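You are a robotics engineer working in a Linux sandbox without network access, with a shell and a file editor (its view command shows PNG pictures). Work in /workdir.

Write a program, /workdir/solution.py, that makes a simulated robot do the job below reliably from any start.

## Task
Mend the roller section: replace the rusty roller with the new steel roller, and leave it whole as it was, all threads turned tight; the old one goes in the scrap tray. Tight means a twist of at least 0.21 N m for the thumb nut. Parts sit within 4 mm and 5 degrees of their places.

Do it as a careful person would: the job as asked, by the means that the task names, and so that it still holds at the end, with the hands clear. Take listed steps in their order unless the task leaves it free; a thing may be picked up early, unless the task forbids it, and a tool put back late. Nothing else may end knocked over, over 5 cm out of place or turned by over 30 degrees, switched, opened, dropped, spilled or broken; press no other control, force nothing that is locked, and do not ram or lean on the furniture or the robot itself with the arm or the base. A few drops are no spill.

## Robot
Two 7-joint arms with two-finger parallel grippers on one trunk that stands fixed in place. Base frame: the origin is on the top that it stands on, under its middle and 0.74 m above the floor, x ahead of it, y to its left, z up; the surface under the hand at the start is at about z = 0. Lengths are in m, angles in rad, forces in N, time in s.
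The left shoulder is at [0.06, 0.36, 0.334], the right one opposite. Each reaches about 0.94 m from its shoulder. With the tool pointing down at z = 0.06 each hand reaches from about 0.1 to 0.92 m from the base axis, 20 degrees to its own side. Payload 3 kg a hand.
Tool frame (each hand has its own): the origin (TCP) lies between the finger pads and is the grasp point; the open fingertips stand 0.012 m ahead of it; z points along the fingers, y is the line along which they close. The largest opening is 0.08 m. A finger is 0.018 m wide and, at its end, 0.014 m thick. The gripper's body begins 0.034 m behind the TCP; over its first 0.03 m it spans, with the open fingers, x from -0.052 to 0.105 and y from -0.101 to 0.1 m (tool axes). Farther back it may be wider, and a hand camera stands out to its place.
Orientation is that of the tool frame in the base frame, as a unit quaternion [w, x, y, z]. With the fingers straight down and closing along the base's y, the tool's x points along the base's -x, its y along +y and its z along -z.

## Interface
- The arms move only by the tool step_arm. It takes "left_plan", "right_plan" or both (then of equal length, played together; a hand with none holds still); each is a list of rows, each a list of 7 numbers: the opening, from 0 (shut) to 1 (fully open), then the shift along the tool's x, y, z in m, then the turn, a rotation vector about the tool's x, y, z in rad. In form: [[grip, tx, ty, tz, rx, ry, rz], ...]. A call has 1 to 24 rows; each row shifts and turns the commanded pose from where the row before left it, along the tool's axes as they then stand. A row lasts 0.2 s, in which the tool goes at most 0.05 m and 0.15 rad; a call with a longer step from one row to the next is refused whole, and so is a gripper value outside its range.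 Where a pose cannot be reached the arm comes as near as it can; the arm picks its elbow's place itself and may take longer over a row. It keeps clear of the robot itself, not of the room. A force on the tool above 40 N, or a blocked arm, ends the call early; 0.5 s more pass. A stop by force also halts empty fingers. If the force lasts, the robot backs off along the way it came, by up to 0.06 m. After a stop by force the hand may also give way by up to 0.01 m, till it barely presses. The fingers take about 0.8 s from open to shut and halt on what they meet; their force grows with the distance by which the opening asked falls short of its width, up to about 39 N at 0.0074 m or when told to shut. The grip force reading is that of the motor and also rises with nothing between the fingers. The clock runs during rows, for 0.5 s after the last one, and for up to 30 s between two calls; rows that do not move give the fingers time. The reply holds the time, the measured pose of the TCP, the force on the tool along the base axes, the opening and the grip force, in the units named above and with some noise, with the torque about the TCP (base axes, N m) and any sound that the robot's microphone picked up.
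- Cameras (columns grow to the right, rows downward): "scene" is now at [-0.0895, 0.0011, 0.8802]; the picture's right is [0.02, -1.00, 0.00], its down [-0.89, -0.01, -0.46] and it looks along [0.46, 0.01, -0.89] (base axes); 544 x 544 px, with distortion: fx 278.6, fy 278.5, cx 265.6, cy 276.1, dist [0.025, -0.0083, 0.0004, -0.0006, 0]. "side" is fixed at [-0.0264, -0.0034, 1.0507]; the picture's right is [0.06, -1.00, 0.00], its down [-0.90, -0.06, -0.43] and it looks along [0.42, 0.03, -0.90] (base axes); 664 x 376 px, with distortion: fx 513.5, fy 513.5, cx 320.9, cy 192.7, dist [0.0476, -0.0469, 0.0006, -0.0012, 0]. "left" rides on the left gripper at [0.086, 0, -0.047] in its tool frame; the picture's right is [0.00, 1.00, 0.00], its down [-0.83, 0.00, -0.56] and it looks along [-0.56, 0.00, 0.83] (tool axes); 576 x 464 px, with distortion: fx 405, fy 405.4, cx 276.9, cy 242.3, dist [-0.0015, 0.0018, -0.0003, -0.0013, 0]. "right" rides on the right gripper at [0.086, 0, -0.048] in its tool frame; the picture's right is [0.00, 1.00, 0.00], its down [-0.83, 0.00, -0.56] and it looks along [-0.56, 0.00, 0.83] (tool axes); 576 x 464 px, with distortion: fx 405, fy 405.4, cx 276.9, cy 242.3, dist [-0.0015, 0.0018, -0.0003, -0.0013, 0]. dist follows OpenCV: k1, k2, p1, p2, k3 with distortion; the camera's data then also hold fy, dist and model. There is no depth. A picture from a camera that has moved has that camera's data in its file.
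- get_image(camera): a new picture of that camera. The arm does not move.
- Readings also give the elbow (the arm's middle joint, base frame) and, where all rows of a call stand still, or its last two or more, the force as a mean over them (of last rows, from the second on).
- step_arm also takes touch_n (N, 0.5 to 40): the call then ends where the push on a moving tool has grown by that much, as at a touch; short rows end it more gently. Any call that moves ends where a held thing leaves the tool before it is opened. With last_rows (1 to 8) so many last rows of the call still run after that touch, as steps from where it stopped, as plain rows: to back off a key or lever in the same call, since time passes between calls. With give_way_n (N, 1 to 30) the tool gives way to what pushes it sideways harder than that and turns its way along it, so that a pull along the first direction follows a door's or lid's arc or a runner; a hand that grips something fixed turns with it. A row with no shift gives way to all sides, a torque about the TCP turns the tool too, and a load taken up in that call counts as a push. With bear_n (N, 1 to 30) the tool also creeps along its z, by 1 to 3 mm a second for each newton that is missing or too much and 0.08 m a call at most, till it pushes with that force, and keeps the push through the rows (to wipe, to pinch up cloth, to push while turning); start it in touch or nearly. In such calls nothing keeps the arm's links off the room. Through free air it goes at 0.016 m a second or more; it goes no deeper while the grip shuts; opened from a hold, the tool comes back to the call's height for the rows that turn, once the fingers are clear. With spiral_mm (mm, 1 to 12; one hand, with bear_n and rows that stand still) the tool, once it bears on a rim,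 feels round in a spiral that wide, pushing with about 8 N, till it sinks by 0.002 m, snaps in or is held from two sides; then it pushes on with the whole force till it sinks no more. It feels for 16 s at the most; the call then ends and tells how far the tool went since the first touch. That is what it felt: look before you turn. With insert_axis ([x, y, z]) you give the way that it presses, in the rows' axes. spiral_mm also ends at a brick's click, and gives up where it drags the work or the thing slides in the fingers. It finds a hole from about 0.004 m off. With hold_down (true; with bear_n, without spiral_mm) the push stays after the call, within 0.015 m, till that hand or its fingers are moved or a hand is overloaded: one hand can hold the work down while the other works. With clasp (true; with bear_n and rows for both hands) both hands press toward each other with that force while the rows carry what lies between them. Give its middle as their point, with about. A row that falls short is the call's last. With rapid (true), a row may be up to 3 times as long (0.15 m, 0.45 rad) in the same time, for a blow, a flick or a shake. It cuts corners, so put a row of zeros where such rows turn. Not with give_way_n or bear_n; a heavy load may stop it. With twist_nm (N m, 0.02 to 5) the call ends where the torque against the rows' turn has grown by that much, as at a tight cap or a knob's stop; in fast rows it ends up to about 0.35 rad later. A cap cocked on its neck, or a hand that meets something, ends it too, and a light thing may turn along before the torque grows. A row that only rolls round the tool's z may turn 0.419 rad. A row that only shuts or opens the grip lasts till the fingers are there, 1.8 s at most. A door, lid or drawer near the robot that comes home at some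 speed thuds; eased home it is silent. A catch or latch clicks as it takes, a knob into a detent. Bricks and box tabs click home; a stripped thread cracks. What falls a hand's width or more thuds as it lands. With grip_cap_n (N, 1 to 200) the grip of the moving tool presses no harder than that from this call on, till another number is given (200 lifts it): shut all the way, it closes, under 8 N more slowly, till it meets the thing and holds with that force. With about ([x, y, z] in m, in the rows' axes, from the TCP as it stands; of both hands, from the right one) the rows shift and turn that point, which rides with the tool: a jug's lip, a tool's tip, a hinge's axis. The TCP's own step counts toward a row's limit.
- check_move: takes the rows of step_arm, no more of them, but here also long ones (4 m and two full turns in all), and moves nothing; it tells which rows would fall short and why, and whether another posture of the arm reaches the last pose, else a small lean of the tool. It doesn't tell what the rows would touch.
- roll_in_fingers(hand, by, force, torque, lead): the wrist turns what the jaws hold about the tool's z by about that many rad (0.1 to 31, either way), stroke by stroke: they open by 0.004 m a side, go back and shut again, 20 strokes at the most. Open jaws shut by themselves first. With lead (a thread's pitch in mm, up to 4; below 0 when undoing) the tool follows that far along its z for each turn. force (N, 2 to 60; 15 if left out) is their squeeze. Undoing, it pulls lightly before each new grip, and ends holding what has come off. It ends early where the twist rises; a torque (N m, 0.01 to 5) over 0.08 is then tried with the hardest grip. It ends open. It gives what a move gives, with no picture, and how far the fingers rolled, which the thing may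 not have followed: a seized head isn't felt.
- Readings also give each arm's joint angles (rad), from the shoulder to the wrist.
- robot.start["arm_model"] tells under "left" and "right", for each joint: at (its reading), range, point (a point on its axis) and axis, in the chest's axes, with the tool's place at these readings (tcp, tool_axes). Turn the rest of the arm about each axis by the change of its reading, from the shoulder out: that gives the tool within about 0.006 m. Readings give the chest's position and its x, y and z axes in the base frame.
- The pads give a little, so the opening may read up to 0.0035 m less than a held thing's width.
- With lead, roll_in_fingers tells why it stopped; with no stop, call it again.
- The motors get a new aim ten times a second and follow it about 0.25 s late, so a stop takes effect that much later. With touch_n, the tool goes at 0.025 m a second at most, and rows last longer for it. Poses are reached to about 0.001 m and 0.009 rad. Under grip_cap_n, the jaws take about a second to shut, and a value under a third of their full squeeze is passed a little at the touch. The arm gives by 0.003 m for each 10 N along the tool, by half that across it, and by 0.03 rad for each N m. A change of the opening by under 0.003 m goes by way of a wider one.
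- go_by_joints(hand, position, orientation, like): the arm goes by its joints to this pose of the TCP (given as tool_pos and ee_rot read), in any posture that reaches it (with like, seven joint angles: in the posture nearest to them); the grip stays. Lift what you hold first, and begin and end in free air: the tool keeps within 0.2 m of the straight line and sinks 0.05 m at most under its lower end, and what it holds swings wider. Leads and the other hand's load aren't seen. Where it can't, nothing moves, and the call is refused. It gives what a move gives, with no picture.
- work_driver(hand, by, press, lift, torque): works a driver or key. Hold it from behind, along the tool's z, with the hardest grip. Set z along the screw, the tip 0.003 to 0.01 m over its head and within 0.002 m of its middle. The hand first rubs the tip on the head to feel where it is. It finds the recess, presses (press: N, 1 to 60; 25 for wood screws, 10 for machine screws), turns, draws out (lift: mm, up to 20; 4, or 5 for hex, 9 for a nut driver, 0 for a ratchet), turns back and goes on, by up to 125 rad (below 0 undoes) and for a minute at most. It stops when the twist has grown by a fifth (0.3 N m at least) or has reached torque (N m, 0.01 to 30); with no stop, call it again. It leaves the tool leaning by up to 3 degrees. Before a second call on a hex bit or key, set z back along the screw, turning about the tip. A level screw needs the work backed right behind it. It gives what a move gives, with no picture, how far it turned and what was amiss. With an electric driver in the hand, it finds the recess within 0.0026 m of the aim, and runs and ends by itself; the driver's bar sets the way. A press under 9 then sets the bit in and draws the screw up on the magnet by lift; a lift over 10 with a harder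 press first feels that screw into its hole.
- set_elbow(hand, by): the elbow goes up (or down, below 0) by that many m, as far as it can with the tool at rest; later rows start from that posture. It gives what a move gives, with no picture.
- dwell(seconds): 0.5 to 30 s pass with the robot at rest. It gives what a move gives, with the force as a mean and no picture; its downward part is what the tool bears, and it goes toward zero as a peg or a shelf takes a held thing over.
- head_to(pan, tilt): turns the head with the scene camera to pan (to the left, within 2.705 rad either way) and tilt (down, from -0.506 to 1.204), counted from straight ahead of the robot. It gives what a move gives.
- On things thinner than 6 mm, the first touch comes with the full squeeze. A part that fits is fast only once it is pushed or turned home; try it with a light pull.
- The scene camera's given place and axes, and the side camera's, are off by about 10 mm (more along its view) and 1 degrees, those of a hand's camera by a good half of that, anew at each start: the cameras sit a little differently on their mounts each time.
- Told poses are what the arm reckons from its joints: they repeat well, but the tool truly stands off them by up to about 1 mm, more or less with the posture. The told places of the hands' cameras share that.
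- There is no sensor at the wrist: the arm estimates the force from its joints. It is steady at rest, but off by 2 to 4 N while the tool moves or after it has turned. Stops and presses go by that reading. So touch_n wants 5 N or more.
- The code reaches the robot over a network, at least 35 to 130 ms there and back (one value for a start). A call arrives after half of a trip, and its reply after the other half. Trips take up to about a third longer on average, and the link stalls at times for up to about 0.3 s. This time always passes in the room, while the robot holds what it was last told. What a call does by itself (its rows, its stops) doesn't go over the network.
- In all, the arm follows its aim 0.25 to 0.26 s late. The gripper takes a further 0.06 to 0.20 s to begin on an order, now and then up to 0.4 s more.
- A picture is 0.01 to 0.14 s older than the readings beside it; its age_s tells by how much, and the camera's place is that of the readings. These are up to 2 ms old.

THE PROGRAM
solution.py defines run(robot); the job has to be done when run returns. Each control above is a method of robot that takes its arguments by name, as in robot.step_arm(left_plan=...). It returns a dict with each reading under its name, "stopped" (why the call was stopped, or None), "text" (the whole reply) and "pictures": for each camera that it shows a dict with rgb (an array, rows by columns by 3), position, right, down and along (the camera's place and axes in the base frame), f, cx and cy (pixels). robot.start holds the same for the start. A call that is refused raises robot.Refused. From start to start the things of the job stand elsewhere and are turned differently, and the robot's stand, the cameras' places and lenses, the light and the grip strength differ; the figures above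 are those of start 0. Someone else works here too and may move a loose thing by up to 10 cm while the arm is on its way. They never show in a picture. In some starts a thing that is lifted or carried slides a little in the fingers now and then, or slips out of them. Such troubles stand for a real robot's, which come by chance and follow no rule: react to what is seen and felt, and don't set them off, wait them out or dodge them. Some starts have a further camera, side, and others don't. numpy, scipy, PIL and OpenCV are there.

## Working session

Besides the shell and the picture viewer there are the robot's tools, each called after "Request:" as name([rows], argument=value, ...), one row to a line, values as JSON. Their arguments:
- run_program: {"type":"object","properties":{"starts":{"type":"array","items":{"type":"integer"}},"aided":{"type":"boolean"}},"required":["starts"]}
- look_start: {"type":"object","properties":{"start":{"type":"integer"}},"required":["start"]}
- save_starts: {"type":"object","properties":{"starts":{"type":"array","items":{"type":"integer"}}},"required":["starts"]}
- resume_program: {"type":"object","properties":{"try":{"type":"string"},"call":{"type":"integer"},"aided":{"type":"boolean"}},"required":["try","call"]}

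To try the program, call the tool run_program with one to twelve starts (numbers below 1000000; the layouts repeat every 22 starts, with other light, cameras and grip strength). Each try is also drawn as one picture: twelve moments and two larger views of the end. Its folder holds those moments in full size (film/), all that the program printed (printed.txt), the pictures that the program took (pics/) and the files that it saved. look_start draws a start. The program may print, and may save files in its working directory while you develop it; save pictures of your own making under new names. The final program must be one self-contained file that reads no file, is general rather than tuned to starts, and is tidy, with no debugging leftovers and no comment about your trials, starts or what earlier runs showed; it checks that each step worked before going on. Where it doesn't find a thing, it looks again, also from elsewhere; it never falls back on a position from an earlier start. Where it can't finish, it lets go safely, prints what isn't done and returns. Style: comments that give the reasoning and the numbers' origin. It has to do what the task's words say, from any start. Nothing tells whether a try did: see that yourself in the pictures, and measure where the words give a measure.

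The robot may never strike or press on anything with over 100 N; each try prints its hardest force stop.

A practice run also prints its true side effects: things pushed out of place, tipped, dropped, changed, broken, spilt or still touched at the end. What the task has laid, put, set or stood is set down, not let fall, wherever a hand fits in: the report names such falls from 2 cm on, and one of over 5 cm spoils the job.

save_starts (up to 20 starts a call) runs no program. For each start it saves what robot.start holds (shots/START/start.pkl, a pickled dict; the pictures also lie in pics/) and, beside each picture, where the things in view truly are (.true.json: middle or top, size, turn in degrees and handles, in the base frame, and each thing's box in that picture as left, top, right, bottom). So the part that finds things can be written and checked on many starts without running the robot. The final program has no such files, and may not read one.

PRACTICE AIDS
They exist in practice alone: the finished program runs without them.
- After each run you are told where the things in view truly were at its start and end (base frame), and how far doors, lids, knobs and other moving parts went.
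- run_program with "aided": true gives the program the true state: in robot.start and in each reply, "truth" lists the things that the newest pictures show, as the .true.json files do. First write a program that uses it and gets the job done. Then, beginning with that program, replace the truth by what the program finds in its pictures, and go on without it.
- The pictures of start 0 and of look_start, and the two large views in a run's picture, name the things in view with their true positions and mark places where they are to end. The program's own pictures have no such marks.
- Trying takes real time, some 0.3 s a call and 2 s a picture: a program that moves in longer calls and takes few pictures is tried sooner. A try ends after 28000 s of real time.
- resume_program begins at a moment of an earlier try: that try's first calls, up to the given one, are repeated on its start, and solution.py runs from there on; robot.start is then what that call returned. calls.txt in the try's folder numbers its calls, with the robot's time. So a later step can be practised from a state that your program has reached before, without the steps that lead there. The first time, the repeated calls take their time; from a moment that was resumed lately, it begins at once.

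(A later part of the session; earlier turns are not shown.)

```bash
cd /workdir; cat > tl.py <<'E'
import json,glob,sys,pickle
for s in range(40):
    th={}
    L=[]
    for f in glob.glob(f'shots/{s}/pics/*.true.json'):
        for t in json.load(open(f))['things']:
            if 'centre' in t:
                k=(t['name'],tuple(t['centre']))
                th[k]=t
    st=pickle.load(open(f'shots/{s}/start.pkl','rb'))
    print('---',s,st['left_tool_pos'],st['right_tool_pos'],st['chest position'],st['head pan, tilt'],[c for c in ('scene','side','left','right') if c in st])
    if s<22:
      for k,t in sorted(th.items()):
        print('   ',t['name'],t['centre'],t.get('size'),t.get('yaw'),t.get('tilt'))
E
python3 tl.py | cut -c1-200 | head -420
```

```text
--- 0 [0.6381, 0.2267, 0.2697] [0.4552, -0.2633, 0.33] [-0.0002, 0.0, 0.3339] [0.016, 1.093] []
    leaflet [0.695, -0.045, 0.133] [0.42, 0.193, 0.265] -91.0 0
    roller section frame [0.354, 0.014, 0.039] [0.25, 0.3, 0.078] -80.0 0
    rusty roller [0.317, 0.008, 0.045] [0.236, 0.04, 0.04] -80.0 0
    safety goggles [0.68, -0.52, 0.037] [0.164, 0.159, 0.076] -65.0 1
    scrap tray [0.265, -0.315, 0.02] [0.29, 0.12, 0.04] -90.0 0
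    steel roller [0.244, -0.006, 0.045] [0.236, 0.04, 0.04] -80.0 0
    steel roller [0.273, 0.345, 0.028] [0.236, 0.04, 0.04] -71.0 0
    steel roller [0.391, 0.021, 0.045] [0.236, 0.04, 0.04] -80.0 0
    steel roller [0.465, 0.034, 0.045] [0.236, 0.04, 0.04] -80.0 0
    thumb nut [0.334, 0.127, 0.072] [0.03, 0.03, 0.015] -80.0 0
    thumb nut [0.374, -0.098, 0.072] [0.03, 0.03, 0.015] -80.0 0
    tool box [0.69, 0.47, 0.062] [0.4, 0.208, 0.123] -92.0 0
    tool box lid [0.689, 0.47, 0.167] None None None
    yellow keeper bar [0.334, 0.127, 0.057] [0.022, 0.3, 0.014] -80.0 0
    yellow keeper bar [0.374, -0.098, 0.057] [0.022, 0.3, 0.014] -80.0 0
--- 1 [0.5536, 0.0848, 0.3127] [0.4579, -0.3589, 0.338] [-0.0, -0.0, 0.334] [-0.024, 1.122] []
    leaflet [0.582, -0.101, 0.133] [0.42, 0.193, 0.265] -87.0 0
    roller section frame [0.283, -0.036, 0.039] [0.25, 0.3, 0.078] -94.0 0
    rusty roller [0.246, -0.033, 0.045] [0.236, 0.04, 0.04] -94.0 0
    safety goggles [0.68, -0.57, 0.037] [0.164, 0.159, 0.076] -65.0 1
    scrap tray [0.265, -0.365, 0.02] [0.29, 0.12, 0.04] -90.0 0
    steel roller [0.171, -0.028, 0.045] [0.236, 0.04, 0.04] -94.0 0
    steel roller [0.202, 0.291, 0.028] [0.236, 0.04, 0.04] -104.0 0
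    steel roller [0.321, -0.039, 0.045] [0.236, 0.04, 0.04] -94.0 0
    steel roller [0.396, -0.044, 0.045] [0.236, 0.04, 0.04] -94.0 0
    thumb nut [0.275, -0.15, 0.072] [0.03, 0.03, 0.015] -94.0 0
    thumb nut [0.292, 0.078, 0.072] [0.03, 0.03, 0.015] -94.0 0
    tool box lid [0.689, 0.42, 0.167] None None None
    yellow keeper bar [0.275, -0.15, 0.057] [0.022, 0.3, 0.014] -94.0 0
    yellow keeper bar [0.292, 0.078, 0.057] [0.022, 0.3, 0.014] -94.0 0
--- 2 [0.5609, 0.0744, 0.3478] [0.4688, -0.3827, 0.2727] [0.0, -0.0, 0.3341] [-0.112, 1.121] []
    leaflet [0.686, -0.071, 0.133] [0.42, 0.193, 0.265] -89.0 0
    roller section frame [0.224, -0.025, 0.039] [0.25, 0.3, 0.078] -84.0 0
    rusty roller [0.186, -0.029, 0.045] [0.236, 0.04, 0.04] -84.0 0
    safety goggles [0.68, -0.57, 0.037] [0.164, 0.159, 0.076] -65.0 1
    scrap tray [0.265, -0.365, 0.02] [0.29, 0.12, 0.04] -90.0 0
    steel roller [0.112, -0.036, 0.045] [0.236, 0.04, 0.04] -84.0 0
    steel roller [0.261, -0.021, 0.045] [0.236, 0.04, 0.04] -84.0 0
    steel roller [0.336, -0.014, 0.045] [0.236, 0.04, 0.04] -84.0 0
    steel roller [0.343, 0.295, 0.028] [0.236, 0.04, 0.04] -64.0 0
    thumb nut [0.212, 0.088, 0.072] [0.03, 0.03, 0.015] -84.0 0
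    thumb nut [0.235, -0.138, 0.072] [0.03, 0.03, 0.015] -84.0 0
    tool box lid [0.689, 0.42, 0.167] None None None
    yellow keeper bar [0.212, 0.088, 0.057] [0.022, 0.3, 0.014] -84.0 0
    yellow keeper bar [0.235, -0.138, 0.057] [0.022, 0.3, 0.014] -84.0 0
--- 3 [0.482, 0.3543, 0.3556] [0.5388, -0.1509, 0.2744] [-0.0001, -0.0, 0.334] [0.29, 1.147] []
    leaflet [0.616, -0.015, 0.133] [0.42, 0.193, 0.265] -81.0 0
    roller cradle [0.357, 0.388, 0.01] [0.16, 0.06, 0.019] -74.0 0
    roller section frame [0.285, 0.085, 0.039] [0.25, 0.3, 0.078] -84.0 0
    rusty roller [0.248, 0.081, 0.045] [0.236, 0.04, 0.04] -84.0 0
    scrap tray [0.313, -0.144, 0.02] [0.29, 0.12, 0.04] 0.0 0
    steel roller [0.173, 0.074, 0.045] [0.236, 0.04, 0.04] -84.0 0
    steel roller [0.322, 0.089, 0.045] [0.236, 0.04, 0.04] -84.0 0
    steel roller [0.357, 0.388, 0.028] [0.236, 0.04, 0.04] -74.0 0
    steel roller [0.397, 0.096, 0.045] [0.236, 0.04, 0.04] -84.0 0
    thumb nut [0.273, 0.199, 0.072] [0.03, 0.03, 0.015] -84.0 0
    thumb nut [0.296, -0.028, 0.072] [0.03, 0.03, 0.015] -84.0 0
    tool box [0.69, 0.52, 0.062] [0.4, 0.208, 0.123] -92.0 0
    tool box lid [0.689, 0.52, 0.167] None None None
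    yellow keeper bar [0.273, 0.199, 0.057] [0.022, 0.3, 0.014] -84.0 0
    yellow keeper bar [0.296, -0.028, 0.057] [0.022, 0.3, 0.014] -84.0 0
--- 4 [0.4645, 0.3702, 0.314] [0.5578, -0.0472, 0.3354] [-0.0, -0.0001, 0.3341] [0.187, 1.148] []
    leaflet [0.64, 0.072, 0.133] [0.42, 0.193, 0.265] -74.0 0
    roller cradle [0.256, 0.428, 0.01] [0.16, 0.06, 0.019] -56.0 0
    roller section frame [0.276, 0.13, 0.039] [0.25, 0.3, 0.078] -81.0 0
    rusty roller [0.239, 0.124, 0.045] [0.236, 0.04, 0.04] -81.0 0
    steel roller [0.165, 0.113, 0.045] [0.236, 0.04, 0.04] -81.0 0
    steel roller [0.256, 0.428, 0.028] [0.236, 0.04, 0.04] -56.0 0
    steel roller [0.313, 0.136, 0.045] [0.236, 0.04, 0.04] -81.0 0
    steel roller [0.387, 0.147, 0.045] [0.236, 0.04, 0.04] -81.0 0
    thumb nut [0.259, 0.243, 0.072] [0.03, 0.03, 0.015] -81.0 0
    thumb nut [0.293, 0.017, 0.072] [0.03, 0.03, 0.015] -81.0 0
    tool box [0.69, 0.57, 0.062] [0.4, 0.208, 0.123] -92.0 0
    tool box lid [0.689, 0.57, 0.167] None None None
    yellow keeper bar [0.259, 0.243, 0.057] [0.022, 0.3, 0.014] -81.0 0
    yellow keeper bar [0.293, 0.017, 0.057] [0.022, 0.3, 0.014] -81.0 0
--- 5 [0.4679, 0.2946, 0.3326] [0.6214, -0.1625, 0.3127] [0.0001, -0.0001, 0.334] [0.087, 1.068] []
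    leaflet [0.687, -0.035, 0.133] [0.42, 0.193, 0.265] -90.0 0
    roller cradle [0.32, 0.354, 0.01] [0.16, 0.06, 0.019] -66.0 0
    roller section frame [0.385, 0.057, 0.039] [0.25, 0.3, 0.078] -102.0 0
    rusty roller [0.349, 0.064, 0.045] [0.236, 0.04, 0.04] -102.0 0
    safety goggles [0.68, -0.47, 0.037] [0.164, 0.159, 0.076] -65.0 1
    steel roller [0.275, 0.079, 0.045] [0.236, 0.04, 0.04] -102.0 0
    steel roller [0.32, 0.354, 0.028] [0.236, 0.04, 0.04] -66.0 0
    steel roller [0.422, 0.049, 0.045] [0.236, 0.04, 0.04] -102.0 0
    steel roller [0.496, 0.034, 0.045] [0.236, 0.04, 0.04] -102.0 0
    thumb nut [0.363, -0.055, 0.072] [0.03, 0.03, 0.015] -102.0 0
    thumb nut [0.408, 0.169, 0.072] [0.03, 0.03, 0.015] -102.0 0
    tool box [0.69, 0.52, 0.062] [0.4, 0.208, 0.123] -92.0 0
    tool box lid [0.689, 0.52, 0.167] None None None
    yellow keeper bar [0.363, -0.055, 0.057] [0.022, 0.3, 0.014] -102.0 0
    yellow keeper bar [0.408, 0.169, 0.057] [0.022, 0.3, 0.014] -102.0 0
--- 6 [0.6382, 0.2152, 0.3024] [0.562, -0.3706, 0.2814] [-0.0001, -0.0002, 0.3339] [-0.131, 1.093] []
    leaflet [0.623, -0.059, 0.133] [0.42, 0.193, 0.265] -94.0 0
    roller section frame [0.341, -0.013, 0.039] [0.25, 0.3, 0.078] -89.0 0
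    rusty roller [0.303, -0.014, 0.045] [0.236, 0.04, 0.04] -89.0 0
    safety goggles [0.68, -0.57, 0.037] [0.164, 0.159, 0.076] -65.0 1
    scrap tray [0.265, -0.365, 0.02] [0.29, 0.12, 0.04] -90.0 0
    steel roller [0.228, -0.015, 0.045] [0.236, 0.04, 0.04] -89.0 0
    steel roller [0.245, 0.268, 0.028] [0.236, 0.04, 0.04] -69.0 0
    steel roller [0.378, -0.013, 0.045] [0.236, 0.04, 0.04] -89.0 0
    steel roller [0.453, -0.011, 0.045] [0.236, 0.04, 0.04] -89.0 0
    thumb nut [0.339, 0.101, 0.072] [0.03, 0.03, 0.015] -89.0 0
    thumb nut [0.343, -0.127, 0.072] [0.03, 0.03, 0.015] -89.0 0
    tool box [0.69, 0.42, 0.062] [0.4, 0.208, 0.123] -92.0 0
    tool box lid [0.689, 0.42, 0.167] None None None
    yellow keeper bar [0.339, 0.101, 0.057] [0.022, 0.3, 0.014] -89.0 0
    yellow keeper bar [0.343, -0.127, 0.057] [0.022, 0.3, 0.014] -89.0 0
--- 7 [0.5566, 0.0604, 0.3395] [0.4864, -0.3134, 0.2772] [0.0001, -0.0, 0.334] [-0.075, 1.1] []
    leaflet [0.63, -0.09, 0.133] [0.42, 0.193, 0.265] -98.0 0
    roller section frame [0.266, -0.049, 0.039] [0.25, 0.3, 0.078] -78.0 0
    rusty roller [0.23, -0.056, 0.045] [0.236, 0.04, 0.04] -78.0 0
    safety goggles [0.68, -0.57, 0.037] [0.164, 0.159, 0.076] -65.0 1
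    scrap tray [0.265, -0.365, 0.02] [0.29, 0.12, 0.04] -90.0 0
    steel roller [0.156, -0.071, 0.045] [0.236, 0.04, 0.04] -78.0 0
    steel roller [0.303, -0.041, 0.045] [0.236, 0.04, 0.04] -78.0 0
    steel roller [0.331, 0.275, 0.028] [0.236, 0.04, 0.04] -77.0 0
    steel roller [0.377, -0.026, 0.045] [0.236, 0.04, 0.04] -78.0 0
    thumb nut [0.243, 0.063, 0.072] [0.03, 0.03, 0.015] -78.0 0
    thumb nut [0.289, -0.16, 0.072] [0.03, 0.03, 0.015] -78.0 0
    tool box lid [0.689, 0.42, 0.167] None None None
    yellow keeper bar [0.243, 0.063, 0.057] [0.022, 0.3, 0.014] -78.0 0
    yellow keeper bar [0.289, -0.16, 0.057] [0.022, 0.3, 0.014] -78.0 0
--- 8 [0.5676, 0.193, 0.3121] [0.5991, -0.3045, 0.2676] [0.0001, -0.0001, 0.3341] [-0.082, 1.016] []
    leaflet [0.66, -0.107, 0.133] [0.42, 0.193, 0.265] -94.0 0
    roller section frame [0.298, 0.003, 0.039] [0.25, 0.3, 0.078] -77.0 0
    rusty roller [0.261, -0.005, 0.045] [0.236, 0.04, 0.04] -77.0 0
    safety goggles [0.68, -0.57, 0.037] [0.164, 0.159, 0.076] -65.0 1
    scrap tray [0.265, -0.365, 0.02] [0.29, 0.12, 0.04] -90.0 0
    steel roller [0.188, -0.022, 0.045] [0.236, 0.04, 0.04] -77.0 0
    steel roller [0.334, 0.012, 0.045] [0.236, 0.04, 0.04] -77.0 0
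    steel roller [0.402, 0.345, 0.02] [0.236, 0.04, 0.04] 93.0 0
    steel roller [0.408, 0.028, 0.045] [0.236, 0.04, 0.04] -77.0 0
    thumb nut [0.272, 0.114, 0.072] [0.03, 0.03, 0.015] -77.0 0
    thumb nut [0.323, -0.108, 0.072] [0.03, 0.03, 0.015] -77.0 0
    tool box [0.69, 0.42, 0.062] [0.4, 0.208, 0.123] -92.0 0
    tool box lid [0.689, 0.42, 0.167] None None None
    yellow keeper bar [0.272, 0.114, 0.057] [0.022, 0.3, 0.014] -77.0 0
    yellow keeper bar [0.323, -0.108, 0.057] [0.022, 0.3, 0.014] -77.0 0
--- 9 [0.5411, 0.3373, 0.2951] [0.5354, -0.1446, 0.3061] [-0.0, 0.0, 0.334] [0.059, 1.131] []
    leaflet [0.601, -0.029, 0.133] [0.42, 0.193, 0.265] -98.0 0
    roller cradle [0.346, 0.383, 0.01] [0.16, 0.06, 0.019] -76.0 0
    roller section frame [0.279, 0.081, 0.039] [0.25, 0.3, 0.078] -86.0 0
    rusty roller [0.241, 0.078, 0.045] [0.236, 0.04, 0.04] -86.0 0
    scrap tray [0.265, -0.265, 0.02] [0.29, 0.12, 0.04] -90.0 0
    steel roller [0.166, 0.073, 0.045] [0.236, 0.04, 0.04] -86.0 0
    steel roller [0.316, 0.084, 0.045] [0.236, 0.04, 0.04] -86.0 0
    steel roller [0.346, 0.383, 0.028] [0.236, 0.04, 0.04] -76.0 0
    steel roller [0.391, 0.089, 0.045] [0.236, 0.04, 0.04] -86.0 0
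    thumb nut [0.271, 0.195, 0.072] [0.03, 0.03, 0.015] -86.0 0
    thumb nut [0.286, -0.033, 0.072] [0.03, 0.03, 0.015] -86.0 0
    tool box [0.69, 0.52, 0.062] [0.4, 0.208, 0.123] -92.0 0
    tool box lid [0.689, 0.52, 0.167] None None None
    yellow keeper bar [0.271, 0.195, 0.057] [0.022, 0.3, 0.014] -86.0 0
    yellow keeper bar [0.286, -0.033, 0.057] [0.022, 0.3, 0.014] -86.0 0
--- 10 [0.5858, 0.3022, 0.3563] [0.575, -0.2123, 0.3176] [-0.0, -0.0002, 0.334] [0.066, 1.112] []
    leaflet [0.657, 0.031, 0.133] [0.42, 0.193, 0.265] -103.0 0
    roller section frame [0.282, 0.038, 0.039] [0.25, 0.3, 0.078] -90.0 0
    rusty roller [0.244, 0.039, 0.045] [0.236, 0.04, 0.04] -90.0 0
    safety goggles [0.68, -0.47, 0.037] [0.164, 0.159, 0.076] -65.0 1
    scrap tray [0.265, -0.265, 0.02] [0.29, 0.12, 0.04] -90.0 0
    steel roller [0.169, 0.039, 0.045] [0.236, 0.04, 0.04] -90.0 0
    steel roller [0.319, 0.038, 0.045] [0.236, 0.04, 0.04] -90.0 0
    steel roller [0.386, 0.326, 0.02] [0.236, 0.04, 0.04] 97.0 0
    steel roller [0.394, 0.037, 0.045] [0.236, 0.04, 0.04] -90.0 0
    thumb nut [0.281, -0.076, 0.072] [0.03, 0.03, 0.015] -90.0 0
    thumb nut [0.282, 0.152, 0.072] [0.03, 0.03, 0.015] -90.0 0
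    tool box [0.69, 0.52, 0.062] [0.4, 0.208, 0.123] -92.0 0
    tool box lid [0.689, 0.52, 0.167] None None None
    yellow keeper bar [0.281, -0.076, 0.057] [0.022, 0.3, 0.014] -90.0 0
    yellow keeper bar [0.282, 0.152, 0.057] [0.022, 0.3, 0.014] -90.0 0
--- 11 [0.4832, -0.043, 0.3645] [0.4447, -0.5038, 0.2806] [-0.0, 0.0001, 0.334] [-0.326, 1.141] []
    leaflet [0.655, -0.273, 0.133] [0.42, 0.193, 0.265] -83.0 0
    roller section frame [0.309, -0.143, 0.039] [0.25, 0.3, 0.078] -97.0 0
    rusty roller [0.272, -0.139, 0.045] [0.236, 0.04, 0.04] -97.0 0
    safety goggles [0.68, -0.67, 0.037] [0.164, 0.159, 0.076] -65.0 1
    scrap tray [0.265, -0.465, 0.02] [0.29, 0.12, 0.04] -90.0 0
    steel roller [0.176, 0.14, 0.028] [0.236, 0.04, 0.04] -95.0 0
    steel roller [0.197, -0.131, 0.045] [0.236, 0.04, 0.04] -97.0 0
    steel roller [0.346, -0.148, 0.045] [0.236, 0.04, 0.04] -97.0 0
    steel roller [0.421, -0.156, 0.045] [0.236, 0.04, 0.04] -97.0 0
    thumb nut [0.296, -0.257, 0.072] [0.03, 0.03, 0.015] -97.0 0
    thumb nut [0.322, -0.03, 0.072] [0.03, 0.03, 0.015] -97.0 0
    yellow keeper bar [0.296, -0.257, 0.057] [0.022, 0.3, 0.014] -97.0 0
    yellow keeper bar [0.322, -0.03, 0.057] [0.022, 0.3, 0.014] -97.0 0
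--- 12 [0.4647, 0.3955, 0.3246] [0.6219, -0.0328, 0.283] [-0.0001, 0.0, 0.3339] [0.267, 1.112] []
    leaflet [0.681, 0.056, 0.133] [0.42, 0.193, 0.265] -89.0 0
    roller cradle [0.25, 0.46, 0.01] [0.16, 0.06, 0.019] -90.0 0
    roller section frame [0.311, 0.15, 0.039] [0.25, 0.3, 0.078] -80.0 0
    rusty roller [0.274, 0.143, 0.045] [0.236, 0.04, 0.04] -80.0 0
    safety goggles [0.68, -0.37, 0.037] [0.164, 0.159, 0.076] -65.0 1
    steel roller [0.2, 0.131, 0.045] [0.236, 0.04, 0.04] -80.0 0
    steel roller [0.348, 0.156, 0.045] [0.236, 0.04, 0.04] -80.0 0
    steel roller [0.422, 0.168, 0.045] [0.236, 0.04, 0.04] -80.0 0
    steel roller [0.422, 0.457, 0.02] [0.236, 0.04, 0.04] 115.0 0
    thumb nut [0.292, 0.262, 0.072] [0.03, 0.03, 0.015] -80.0 0
    thumb nut [0.33, 0.037, 0.072] [0.03, 0.03, 0.015] -80.0 0
    tool box [0.69, 0.62, 0.062] [0.4, 0.208, 0.123] -92.0 0
    tool box lid [0.689, 0.62, 0.167] None None None
    yellow keeper bar [0.292, 0.262, 0.057] [0.022, 0.3, 0.014] -80.0 0
    yellow keeper bar [0.33, 0.037, 0.057] [0.022, 0.3, 0.014] -80.0 0
--- 13 [0.5669, 0.3453, 0.3449] [0.5904, -0.215, 0.3333] [0.0001, -0.0, 0.334] [0.093, 1.072] []
    leaflet [0.696, 0.02, 0.133] [0.42, 0.193, 0.265] -88.0 0
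    roller section frame [0.362, 0.07, 0.039] [0.25, 0.3, 0.078] -88.0 0
    rusty roller [0.324, 0.069, 0.045] [0.236, 0.04, 0.04] -88.0 0
    safety goggles [0.68, -0.47, 0.037] [0.164, 0.159, 0.076] -65.0 1
    steel roller [0.22, 0.329, 0.028] [0.236, 0.04, 0.04] -125.0 0
    steel roller [0.25, 0.065, 0.045] [0.236, 0.04, 0.04] -88.0 0
    steel roller [0.399, 0.072, 0.045] [0.236, 0.04, 0.04] -88.0 0
    steel roller [0.474, 0.075, 0.045] [0.236, 0.04, 0.04] -88.0 0
    thumb nut [0.357, 0.184, 0.072] [0.03, 0.03, 0.015] -88.0 0
    thumb nut [0.367, -0.044, 0.072] [0.03, 0.03, 0.015] -88.0 0
    tool box [0.69, 0.52, 0.062] [0.4, 0.208, 0.123] -92.0 0
    tool box lid [0.689, 0.52, 0.167] None None None
    yellow keeper bar [0.357, 0.184, 0.057] [0.022, 0.3, 0.014] -88.0 0
    yellow keeper bar [0.367, -0.044, 0.057] [0.022, 0.3, 0.014] -88.0 0
--- 14 [0.5929, 0.1267, 0.2609] [0.5313, -0.2994, 0.2832] [0.0, -0.0001, 0.3343] [-0.063, 1.068] []
    leaflet [0.689, -0.054, 0.133] [0.42, 0.193, 0.265] -87.0 0
    roller section frame [0.376, -0.003, 0.039] [0.25, 0.3, 0.078] -90.0 0
    rusty roller [0.338, -0.003, 0.045] [0.236, 0.04, 0.04] -90.0 0
    safety goggles [0.68, -0.57, 0.037] [0.164, 0.159, 0.076] -65.0 1
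    scrap tray [0.265, -0.365, 0.02] [0.29, 0.12, 0.04] -90.0 0
    steel roller [0.205, 0.283, 0.028] [0.236, 0.04, 0.04] -102.0 0
    steel roller [0.263, -0.003, 0.045] [0.236, 0.04, 0.04] -90.0 0
    steel roller [0.413, -0.003, 0.045] [0.236, 0.04, 0.04] -90.0 0
    steel roller [0.488, -0.003, 0.045] [0.236, 0.04, 0.04] -90.0 0
    thumb nut [0.376, -0.117, 0.072] [0.03, 0.03, 0.015] -90.0 0
    thumb nut [0.376, 0.111, 0.072] [0.03, 0.03, 0.015] -90.0 0
    tool box [0.69, 0.42, 0.062] [0.4, 0.208, 0.123] -92.0 0
    tool box lid [0.689, 0.42, 0.167] None None None
    yellow keeper bar [0.376, -0.117, 0.057] [0.022, 0.3, 0.014] -90.0 0
    yellow keeper bar [0.376, 0.111, 0.057] [0.022, 0.3, 0.014] -90.0 0
--- 15 [0.4811, -0.0576, 0.3645] [0.3892, -0.4801, 0.3068] [0.0001, 0.0001, 0.3341] [-0.262, 1.138] []
    leaflet [0.647, -0.129, 0.133] [0.42, 0.193, 0.265] -87.0 0
    roller section frame [0.336, -0.126, 0.039] [0.25, 0.3, 0.078] -89.0 0
    rusty roller [0.298, -0.127, 0.045] [0.236, 0.04, 0.04] -89.0 0
    safety goggles [0.68, -0.67, 0.037] [0.164, 0.159, 0.076] -65.0 1
    scrap tray [0.265, -0.465, 0.02] [0.29, 0.12, 0.04] -90.0 0
    steel roller [0.174, 0.175, 0.02] [0.236, 0.04, 0.04] 87.0 0
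    steel roller [0.223, -0.128, 0.045] [0.236, 0.04, 0.04] -89.0 0
    steel roller [0.373, -0.125, 0.045] [0.236, 0.04, 0.04] -89.0 0
    steel roller [0.448, -0.124, 0.045] [0.236, 0.04, 0.04] -89.0 0
    thumb nut [0.333, -0.012, 0.072] [0.03, 0.03, 0.015] -89.0 0
    thumb nut [0.338, -0.24, 0.072] [0.03, 0.03, 0.015] -89.0 0
    yellow keeper bar [0.333, -0.012, 0.057] [0.022, 0.3, 0.014] -89.0 0
    yellow keeper bar [0.338, -0.24, 0.057] [0.022, 0.3, 0.014] -89.0 0
--- 16 [0.469, 0.2465, 0.3028] [0.6132, -0.208, 0.3099] [-0.0002, 0.0002, 0.3339] [-0.054, 1.134] []
    leaflet [0.697, 0.015, 0.133] [0.42, 0.193, 0.265] -90.0 0
    roller cradle [0.25, 0.36, 0.01] [0.16, 0.06, 0.019] -90.0 0
    roller section frame [0.251, 0.037, 0.039] [0.25, 0.3, 0.078] -89.0 0
    rusty roller [0.214, 0.036, 0.045] [0.236, 0.04, 0.04] -89.0 0
    safety goggles [0.68, -0.47, 0.037] [0.164, 0.159, 0.076] -65.0 1
    steel roller [0.139, 0.035, 0.045] [0.236, 0.04, 0.04] -89.0 0
    steel roller [0.289, 0.037, 0.045] [0.236, 0.04, 0.04] -89.0 0
    steel roller [0.364, 0.038, 0.045] [0.236, 0.04, 0.04] -89.0 0
    steel roller [0.417, 0.256, 0.02] [0.236, 0.04, 0.04] -12.0 0
    thumb nut [0.249, 0.151, 0.072] [0.03, 0.03, 0.015] -89.0 0
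    thumb nut [0.253, -0.077, 0.072] [0.03, 0.03, 0.015] -89.0 0
    tool box [0.69, 0.52, 0.062] [0.4, 0.208, 0.123] -92.0 0
    tool box lid [0.689, 0.52, 0.167] None None None
    yellow keeper bar [0.249, 0.151, 0.057] [0.022, 0.3, 0.014] -89.0 0
    yellow keeper bar [0.253, -0.077, 0.057] [0.022, 0.3, 0.014] -89.0 0
--- 17 [0.5709, -0.1127, 0.321] [0.3295, -0.4852, 0.3327] [-0.0, -0.0, 0.3341] [-0.29, 1.185] []
    leaflet [0.665, -0.235, 0.133] [0.42, 0.193, 0.265] -98.0 0
    roller section frame [0.282, -0.134, 0.039] [0.25, 0.3, 0.078] -88.0 0
    rusty roller [0.245, -0.136, 0.045] [0.236, 0.04, 0.04] -88.0 0
    scrap tray [0.265, -0.465, 0.02] [0.29, 0.12, 0.04] -90.0 0
    steel roller [0.158, 0.145, 0.028] [0.236, 0.04, 0.04] -120.0 0
    steel roller [0.17, -0.138, 0.045] [0.236, 0.04, 0.04] -88.0 0
    steel roller [0.32, -0.133, 0.045] [0.236, 0.04, 0.04] -88.0 0
    steel roller [0.395, -0.131, 0.045] [0.236, 0.04, 0.04] -88.0 0
    thumb nut [0.279, -0.02, 0.072] [0.03, 0.03, 0.015] -88.0 0
    thumb nut [0.286, -0.248, 0.072] [0.03, 0.03, 0.015] -88.0 0
    yellow keeper bar [0.279, -0.02, 0.057] [0.022, 0.3, 0.014] -88.0 0
    yellow keeper bar [0.286, -0.248, 0.057] [0.022, 0.3, 0.014] -88.0 0
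--- 18 [0.5683, 0.114, 0.2951] [0.5396, -0.3507, 0.2763] [0.0001, -0.0001, 0.3341] [-0.063, 1.138] []
    leaflet [0.615, -0.144, 0.133] [0.42, 0.193, 0.265] -88.0 0
    roller section frame [0.317, -0.029, 0.039] [0.25, 0.3, 0.078] -95.0 0
    rusty roller [0.279, -0.026, 0.045] [0.236, 0.04, 0.04] -95.0 0
    safety goggles [0.68, -0.57, 0.037] [0.164, 0.159, 0.076] -65.0 1
    scrap tray [0.265, -0.365, 0.02] [0.29, 0.12, 0.04] -90.0 0
    steel roller [0.205, -0.02, 0.045] [0.236, 0.04, 0.04] -95.0 0
    steel roller [0.265, 0.29, 0.028] [0.236, 0.04, 0.04] -74.0 0
    steel roller [0.354, -0.032, 0.045] [0.236, 0.04, 0.04] -95.0 0
    steel roller [0.429, -0.038, 0.045] [0.236, 0.04, 0.04] -95.0 0
    thumb nut [0.308, -0.142, 0.072] [0.03, 0.03, 0.015] -95.0 0
    thumb nut [0.326, 0.085, 0.072] [0.03, 0.03, 0.015] -95.0 0
    tool box [0.69, 0.42, 0.062] [0.4, 0.208, 0.123] -92.0 0
    tool box lid [0.689, 0.42, 0.167] None None None
    yellow keeper bar [0.308, -0.142, 0.057] [0.022, 0.3, 0.014] -95.0 0
    yellow keeper bar [0.326, 0.085, 0.057] [0.022, 0.3, 0.014] -95.0 0
--- 19 [0.5045, 0.2415, 0.2673] [0.5868, -0.1213, 0.3425] [0.0, 0.0001, 0.3342] [-0.033, 1.161] []
    leaflet [0.658, -0.034, 0.133] [0.42, 0.193, 0.265] -84.0 0
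    roller cradle [0.25, 0.36, 0.01] [0.16, 0.06, 0.019] -90.0 0
    roller section frame [0.23, 0.064, 0.039] [0.25, 0.3, 0.078] -85.0 0
    rusty roller [0.192, 0.06, 0.045] [0.236, 0.04, 0.04] -85.0 0
    steel roller [0.118, 0.054, 0.045] [0.236, 0.04, 0.04] -85.0 0
    steel roller [0.267, 0.067, 0.045] [0.236, 0.04, 0.04] -85.0 0
    steel roller [0.342, 0.074, 0.045] [0.236, 0.04, 0.04] -85.0 0
    steel roller [0.455, 0.361, 0.02] [0.236, 0.04, 0.04] 43.0 0
    thumb nut [0.219, 0.177, 0.072] [0.03, 0.03, 0.015] -85.0 0
    thumb nut [0.24, -0.05, 0.072] [0.03, 0.03, 0.015] -85.0 0
    tool box [0.69, 0.52, 0.062] [0.4, 0.208, 0.123] -92.0 0
    tool box lid [0.689, 0.52, 0.167] None None None
    yellow keeper bar [0.219, 0.177, 0.057] [0.022, 0.3, 0.014] -85.0 0
    yellow keeper bar [0.24, -0.05, 0.057] [0.022, 0.3, 0.014] -85.0 0
--- 20 [0.6128, 0.2935, 0.353] [0.6498, -0.169, 0.2703] [0.0001, 0.0001, 0.334] [0.04, 1.086] []
    leaflet [0.616, -0.054, 0.133] [0.42, 0.193, 0.265] -90.0 0
    roller section frame [0.344, 0.066, 0.039] [0.25, 0.3, 0.078] -94.0 0
    rusty roller [0.306, 0.068, 0.045] [0.236, 0.04, 0.04] -94.0 0
    safety goggles [0.68, -0.47, 0.037] [0.164, 0.159, 0.076] -65.0 1
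    steel roller [0.231, 0.073, 0.045] [0.236, 0.04, 0.04] -94.0 0
    steel roller [0.381, 0.063, 0.045] [0.236, 0.04, 0.04] -94.0 0
    steel roller [0.398, 0.338, 0.02] [0.236, 0.04, 0.04] -116.0 0
    steel roller [0.456, 0.058, 0.045] [0.236, 0.04, 0.04] -94.0 0
    thumb nut [0.336, -0.048, 0.072] [0.03, 0.03, 0.015] -94.0 0
    thumb nut [0.351, 0.179, 0.072] [0.03, 0.03, 0.015] -94.0 0
    tool box [0.69, 0.52, 0.062] [0.4, 0.208, 0.123] -92.0 0
    tool box lid [0.689, 0.52, 0.167] None None None
    yellow keeper bar [0.336, -0.048, 0.057] [0.022, 0.3, 0.014] -94.0 0
    yellow keeper bar [0.351, 0.179, 0.057] [0.022, 0.3, 0.014] -94.0 0
--- 21 [0.5646, 0.0682, 0.3243] [0.5213, -0.3775, 0.3083] [-0.0, -0.0001, 0.334] [-0.262, 1.15] []
    leaflet [0.684, -0.108, 0.133] [0.42, 0.193, 0.265] -86.0 0
    roller section frame [0.394, -0.027, 0.039] [0.25, 0.3, 0.078] -91.0 0
    rusty roller [0.356, -0.026, 0.045] [0.236, 0.04, 0.04] -91.0 0
    safety goggles [0.68, -0.57, 0.037] [0.164, 0.159, 0.076] -65.0 1
    scrap tray [0.265, -0.365, 0.02] [0.29, 0.12, 0.04] -90.0 0
    steel roller [0.136, 0.16, 0.02] [0.236, 0.04, 0.04] -90.0 124
    steel roller [0.281, -0.024, 0.045] [0.236, 0.04, 0.04] -91.0 0
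    steel roller [0.431, -0.027, 0.045] [0.236, 0.04, 0.04] -91.0 0
    steel roller [0.506, -0.029, 0.045] [0.236, 0.04, 0.04] -91.0 0
    thumb nut [0.391, -0.14, 0.072] [0.03, 0.03, 0.015] -91.0 0
    thumb nut [0.396, 0.087, 0.072] [0.03, 0.03, 0.015] -91.0 0
    tool box lid [0.689, 0.42, 0.167] None None None
    yellow keeper bar [0.391, -0.14, 0.057] [0.022, 0.3, 0.014] -91.0 0
    yellow keeper bar [0.396, 0.087, 0.057] [0.022, 0.3, 0.014] -91.0 0
--- 22 [0.5453, 0.2563, 0.2957] [0.5848, -0.2664, 0.3067] [-0.0002, -0.0, 0.3341] [0.026, 1.033] []
--- 23 [0.6872, 0.1153, 0.3109] [0.4947, -0.368, 0.3627] [-0.0, -0.0, 0.3341] [-0.037, 1.1] []
--- 24 [0.5888, 0.132, 0.2552] [0.5334, -0.3307, 0.2773] [-0.0, 0.0001, 0.3341] [-0.15, 1.201] []
--- 25 [0.5232, 0.4216, 0.2919] [0.6412, -0.1782, 0.3025] [0.0, 0.0, 0.3341] [0.265, 1.148] []
--- 26 [0.4737, 0.4761, 0.2835] [0.5577, -0.0493, 0.329] [-0.0, 0.0, 0.3339] [0.204, 1.063] []
--- 27 [0.4896, 0.2616, 0.3467] [0.5173, -0.2238, 0.2978] [-0.0, -0.0001, 0.3339] [0.023, 1.063] []
--- 28 [0.5532, 0.0917, 0.3355] [0.4478, -0.3172, 0.338] [-0.0, -0.0001, 0.3339] [-0.232, 1.176] []
--- 29 [0.5847, 0.0823, 0.3369] [0.4553, -0.401, 0.2817] [-0.0, 0.0, 0.3341] [-0.044, 1.162] []
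--- 30 [0.58, 0.232, 0.2845] [0.4598, -0.2676, 0.2945] [-0.0001, 0.0, 0.334] [-0.08, 1.15] []
--- 31 [0.5384, 0.401, 0.2563] [0.5752, -0.1001, 0.2879] [-0.0002, 0.0001, 0.3341] [0.08, 1.155] []
--- 32 [0.5661, 0.2199, 0.3501] [0.6252, -0.2617, 0.3495] [-0.0, -0.0001, 0.334] [0.0, 1.196] []
--- 33 [0.5188, -0.0255, 0.2967] [0.3814, -0.5178, 0.2693] [-0.0001, 0.0, 0.334] [-0.222, 1.117] []
--- 34 [0.4628, 0.4874, 0.3325] [0.5309, -0.034, 0.2622] [-0.0001, 0.0001, 0.3341] [0.311, 1.019] []
--- 35 [0.5072, 0.3032, 0.2914] [0.5845, -0.2148, 0.2897] [0.0001, 0.0001, 0.3341] [0.065, 1.126] []
--- 36 [0.5724, 0.1086, 0.3363] [0.4834, -0.337, 0.271] [0.0, -0.0, 0.3341] [-0.099, 1.08] []
--- 37 [0.6622, 0.0116, 0.3014] [0.412, -0.4458, 0.3293] [0.0001, 0.0001, 0.3339] [-0.232, 1.136] []
--- 38 [0.5027, 0.2297, 0.3511] [0.5759, -0.2596, 0.2689] [0.0001, 0.0, 0.334] [-0.166, 1.175] []
--- 39 [0.5503, -0.1026, 0.3054] [0.4631, -0.5031, 0.3435] [0.0002, -0.0001, 0.3338] [-0.281, 1.178] []
```

```bash
cd /workdir; mkdir -p v; cat > mont.py <<'E'
import sys,pickle,numpy as np,cv2
def mont(ims,cols,path,sc=1.0):
    ims=[cv2.resize(i,None,fx=sc,fy=sc,interpolation=cv2.INTER_CUBIC if sc>1 else cv2.INTER_AREA) if sc!=1 else i for i in ims]
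    h=max(i.shape[0] for i in ims);w=max(i.shape[1] for i in ims)
    rows=(len(ims)+cols-1)//cols
    M=np.zeros((rows*h,cols*w,3),np.uint8)
    for k,i in enumerate(ims):
        M[k//cols*h:k//cols*h+i.shape[0],k%cols*w:k%cols*w+i.shape[1]]=i
    cv2.imwrite(path,M[...,::-1])
E
python3 - <<'E'
from mont import *
S=[pickle.load(open(f'shots/{s}/start.pkl','rb')) for s in range(40)]
print([list(s['pictures']) for s in S])
for s in S[:24]: print({c:(p['rgb'].shape,p['f'],p['cx'],p['cy']) for c,p in s['pictures'].items()}, s['pictures']['scene']['position'])
for a in (0,1):
    ims=[]
    for k in range(a*12,a*12+12):
        i=S[k]['pictures']['scene']['rgb'].copy()
        cv2.putText(i,str(k),(5,30),0,1,(255,0,0),2)
        ims.append(i[:440])
    mont(ims,4,f'v/scenes{a}.png')
E
```

```text
[['scene', 'right', 'left', 'side'], ['scene', 'right', 'left', 'side'], ['scene', 'right', 'left', 'side'], ['scene', 'right', 'left', 'side'], ['scene', 'right', 'left', 'side'], ['scene', 'right', 'left', 'side'], ['scene', 'right', 'left', 'side'], ['scene', 'right', 'left', 'side'], ['scene', 'right', 'left', 'side'], ['scene', 'right', 'left', 'side'], ['scene', 'right', 'left', 'side'], ['scene', 'right', 'left', 'side'], ['scene', 'right', 'left', 'side'], ['scene', 'right', 'left', 'side'], ['scene', 'right', 'left', 'side'], ['scene', 'right', 'left', 'side'], ['scene', 'right', 'left', 'side'], ['scene', 'right', 'left', 'side'], ['scene', 'right', 'left', 'side'], ['scene', 'right', 'left', 'side'], ['scene', 'right', 'left', 'side'], ['scene', 'right', 'left', 'side'], ['scene', 'right', 'left', 'side'], ['scene', 'right', 'left', 'side'], ['scene', 'right', 'left', 'side'], ['scene', 'right', 'left', 'side'], ['scene', 'right', 'left', 'side'], ['scene', 'right', 'left',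 'side'], ['scene', 'right', 'left', 'side'], ['scene', 'right', 'left', 'side'], ['scene', 'right', 'left', 'side'], ['scene', 'right', 'left', 'side'], ['scene', 'right', 'left', 'side'], ['scene', 'right', 'left', 'side'], ['scene', 'right', 'left', 'side'], ['scene', 'right', 'left', 'side'], ['scene', 'right', 'left', 'side'], ['scene', 'right', 'left', 'side'], ['scene', 'right', 'left', 'side'], ['scene', 'right', 'left', 'side']]
{'scene': ((544, 544, 3), 278.6, 265.6, 276.1), 'right': ((464, 576, 3), 405.0, 276.9, 242.3), 'left': ((464, 576, 3), 405.0, 276.9, 242.3), 'side': ((376, 664, 3), 513.5, 320.9, 192.7)} [-0.0895  0.0011  0.8802]
{'scene': ((544, 544, 3), 271.4, 265.6, 276.1), 'right': ((464, 576, 3), 405.0, 276.9, 242.3), 'left': ((464, 576, 3), 405.0, 276.9, 242.3), 'side': ((376, 664, 3), 513.5, 320.9, 192.7)} [-0.0919 -0.0016  0.8782]
{'scene': ((544, 544, 3), 259.3, 265.6, 276.1), 'right': ((464, 576, 3), 405.0, 276.9, 242.3), 'left': ((464, 576, 3), 405.0, 276.9, 242.3), 'side': ((376, 664, 3), 448.0, 320.9, 192.7)} [-0.0922 -0.0076  0.8783]
{'scene': ((544, 544, 3), 271.5, 265.6, 276.1), 'right': ((464, 576, 3), 405.0, 276.9, 242.3), 'left': ((464, 576, 3), 405.0, 276.9, 242.3), 'side': ((376, 664, 3), 307.8, 320.9, 192.7)} [-0.0968  0.0188  0.8764]
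{'scene': ((544, 544, 3), 274.1, 265.6, 276.1), 'right': ((464, 576, 3), 405.0, 276.9, 242.3), 'left': ((464, 576, 3), 405.0, 276.9, 242.3), 'side': ((376, 664, 3), 513.5, 320.9, 192.7)} [-0.0953  0.0122  0.8763]
{'scene': ((544, 544, 3), 249.0, 265.6, 276.1), 'right': ((464, 576, 3), 405.0, 276.9, 242.3), 'left': ((464, 576, 3), 405.0, 276.9, 242.3), 'side': ((376, 664, 3), 513.5, 320.9, 192.7)} [-0.0877  0.0064  0.882 ]
{'scene': ((544, 544, 3), 249.5, 265.6, 276.1), 'right': ((464, 576, 3), 405.0, 276.9, 242.3), 'left': ((464, 576, 3), 405.0, 276.9, 242.3), 'side': ((376, 664, 3), 513.5, 320.9, 192.7)} [-0.09   -0.0092  0.8801]
{'scene': ((544, 544, 3), 246.7, 265.6, 276.1), 'right': ((464, 576, 3), 405.0, 276.9, 242.3), 'left': ((464, 576, 3), 405.0, 276.9, 242.3), 'side': ((376, 664, 3), 513.5, 320.9, 192.7)} [-0.0902 -0.0053  0.8798]
{'scene': ((544, 544, 3), 276.8, 265.6, 276.1), 'right': ((464, 576, 3), 405.0, 276.9, 242.3), 'left': ((464, 576, 3), 405.0, 276.9, 242.3), 'side': ((376, 664, 3), 510.3, 320.9, 192.7)} [-0.0836 -0.0063  0.8859]
{'scene': ((544, 544, 3), 234.9, 265.6, 276.1), 'right': ((464, 576, 3), 405.0, 276.9, 242.3), 'left': ((464, 576, 3), 405.0, 276.9, 242.3), 'side': ((376, 664, 3), 438.9, 320.9, 192.7)} [-0.0928  0.0039  0.8774]
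{'scene': ((544, 544, 3), 214.6, 265.6, 276.1), 'right': ((464, 576, 3), 405.0, 276.9, 242.3), 'left': ((464, 576, 3), 405.0, 276.9, 242.3), 'side': ((376, 664, 3), 462.7, 320.9, 192.7)} [-0.0911  0.0045  0.8789]
{'scene': ((544, 544, 3), 229.1, 265.6, 276.1), 'right': ((464, 576, 3), 405.0, 276.9, 242.3), 'left': ((464, 576, 3), 405.0, 276.9, 242.3), 'side': ((376, 664, 3), 480.5, 320.9, 192.7)} [-0.0971 -0.0213  0.8768]
{'scene': ((544, 544, 3), 252.5, 265.6, 276.1), 'right': ((464, 576, 3), 405.0, 276.9, 242.3), 'left': ((464, 576, 3), 405.0, 276.9, 242.3), 'side': ((376, 664, 3), 384.3, 320.9, 192.7)} [-0.0935  0.0181  0.8788]
{'scene': ((544, 544, 3), 222.4, 265.6, 276.1), 'right': ((464, 576, 3), 405.0, 276.9, 242.3), 'left': ((464, 576, 3), 405.0, 276.9, 242.3), 'side': ((376, 664, 3), 474.6, 320.9, 192.7)} [-0.0881  0.0067  0.8817]
{'scene': ((544, 544, 3), 230.3, 265.6, 276.1), 'right': ((464, 576, 3), 405.0, 276.9, 242.3), 'left': ((464, 576, 3), 405.0, 276.9, 242.3), 'side': ((376, 664, 3), 450.2, 320.9, 192.7)} [-0.0876 -0.0045  0.8819]
{'scene': ((544, 544, 3), 285.1, 265.6, 276.1), 'right': ((464, 576, 3), 405.0, 276.9, 242.3), 'left': ((464, 576, 3), 405.0, 276.9, 242.3), 'side': ((376, 664, 3), 508.4, 320.9, 192.7)} [-0.0954 -0.0174  0.8771]
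{'scene': ((544, 544, 3), 272.3, 265.6, 276.1), 'right': ((464, 576, 3), 405.0, 276.9, 242.3), 'left': ((464, 576, 3), 405.0, 276.9, 242.3), 'side': ((376, 664, 3), 412.1, 320.9, 192.7)} [-0.0929 -0.0036  0.8774]
{'scene': ((544, 544, 3), 266.6, 265.6, 276.1), 'right': ((464, 576, 3), 405.0, 276.9, 242.3), 'left': ((464, 576, 3), 405.0, 276.9, 242.3), 'side': ((376, 664, 3), 339.3, 320.9, 192.7)} [-0.0998 -0.0179  0.874 ]
{'scene': ((544, 544, 3), 271.4, 265.6, 276.1), 'right': ((464, 576, 3), 405.0, 276.9, 242.3), 'left': ((464, 576, 3), 405.0, 276.9, 242.3), 'side': ((376, 664, 3), 513.5, 320.9, 192.7)} [-0.0933 -0.0041  0.8771]
{'scene': ((544, 544, 3), 232.2, 265.6, 276.1), 'right': ((464, 576, 3), 405.0, 276.9, 242.3), 'left': ((464, 576, 3), 405.0, 276.9, 242.3), 'side': ((376, 664, 3), 487.3, 320.9, 192.7)} [-0.0952 -0.0021  0.8756]
{'scene': ((544, 544, 3), 233.1, 265.6, 276.1), 'right': ((464, 576, 3), 405.0, 276.9, 242.3), 'left': ((464, 576, 3), 405.0, 276.9, 242.3), 'side': ((376, 664, 3), 513.5, 320.9, 192.7)} [-0.089   0.0029  0.8807]
{'scene': ((544, 544, 3), 231.4, 265.6, 276.1), 'right': ((464, 576, 3), 405.0, 276.9, 242.3), 'left': ((464, 576, 3), 405.0, 276.9, 242.3), 'side': ((376, 664, 3), 329.2, 320.9, 192.7)} [-0.0965 -0.017   0.8763]
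{'scene': ((544, 544, 3), 280.4, 265.6, 276.1), 'right': ((464, 576, 3), 405.0, 276.9, 242.3), 'left': ((464, 576, 3), 405.0, 276.9, 242.3), 'side': ((376, 664, 3), 468.8, 320.9, 192.7)} [-0.0848  0.002   0.8845]
{'scene': ((544, 544, 3), 264.6, 265.6, 276.1), 'right': ((464, 576, 3), 405.0, 276.9, 242.3), 'left': ((464, 576, 3), 405.0, 276.9, 242.3), 'side': ((376, 664, 3), 394.9, 320.9, 192.7)} [-0.0899 -0.0026  0.8798]
```

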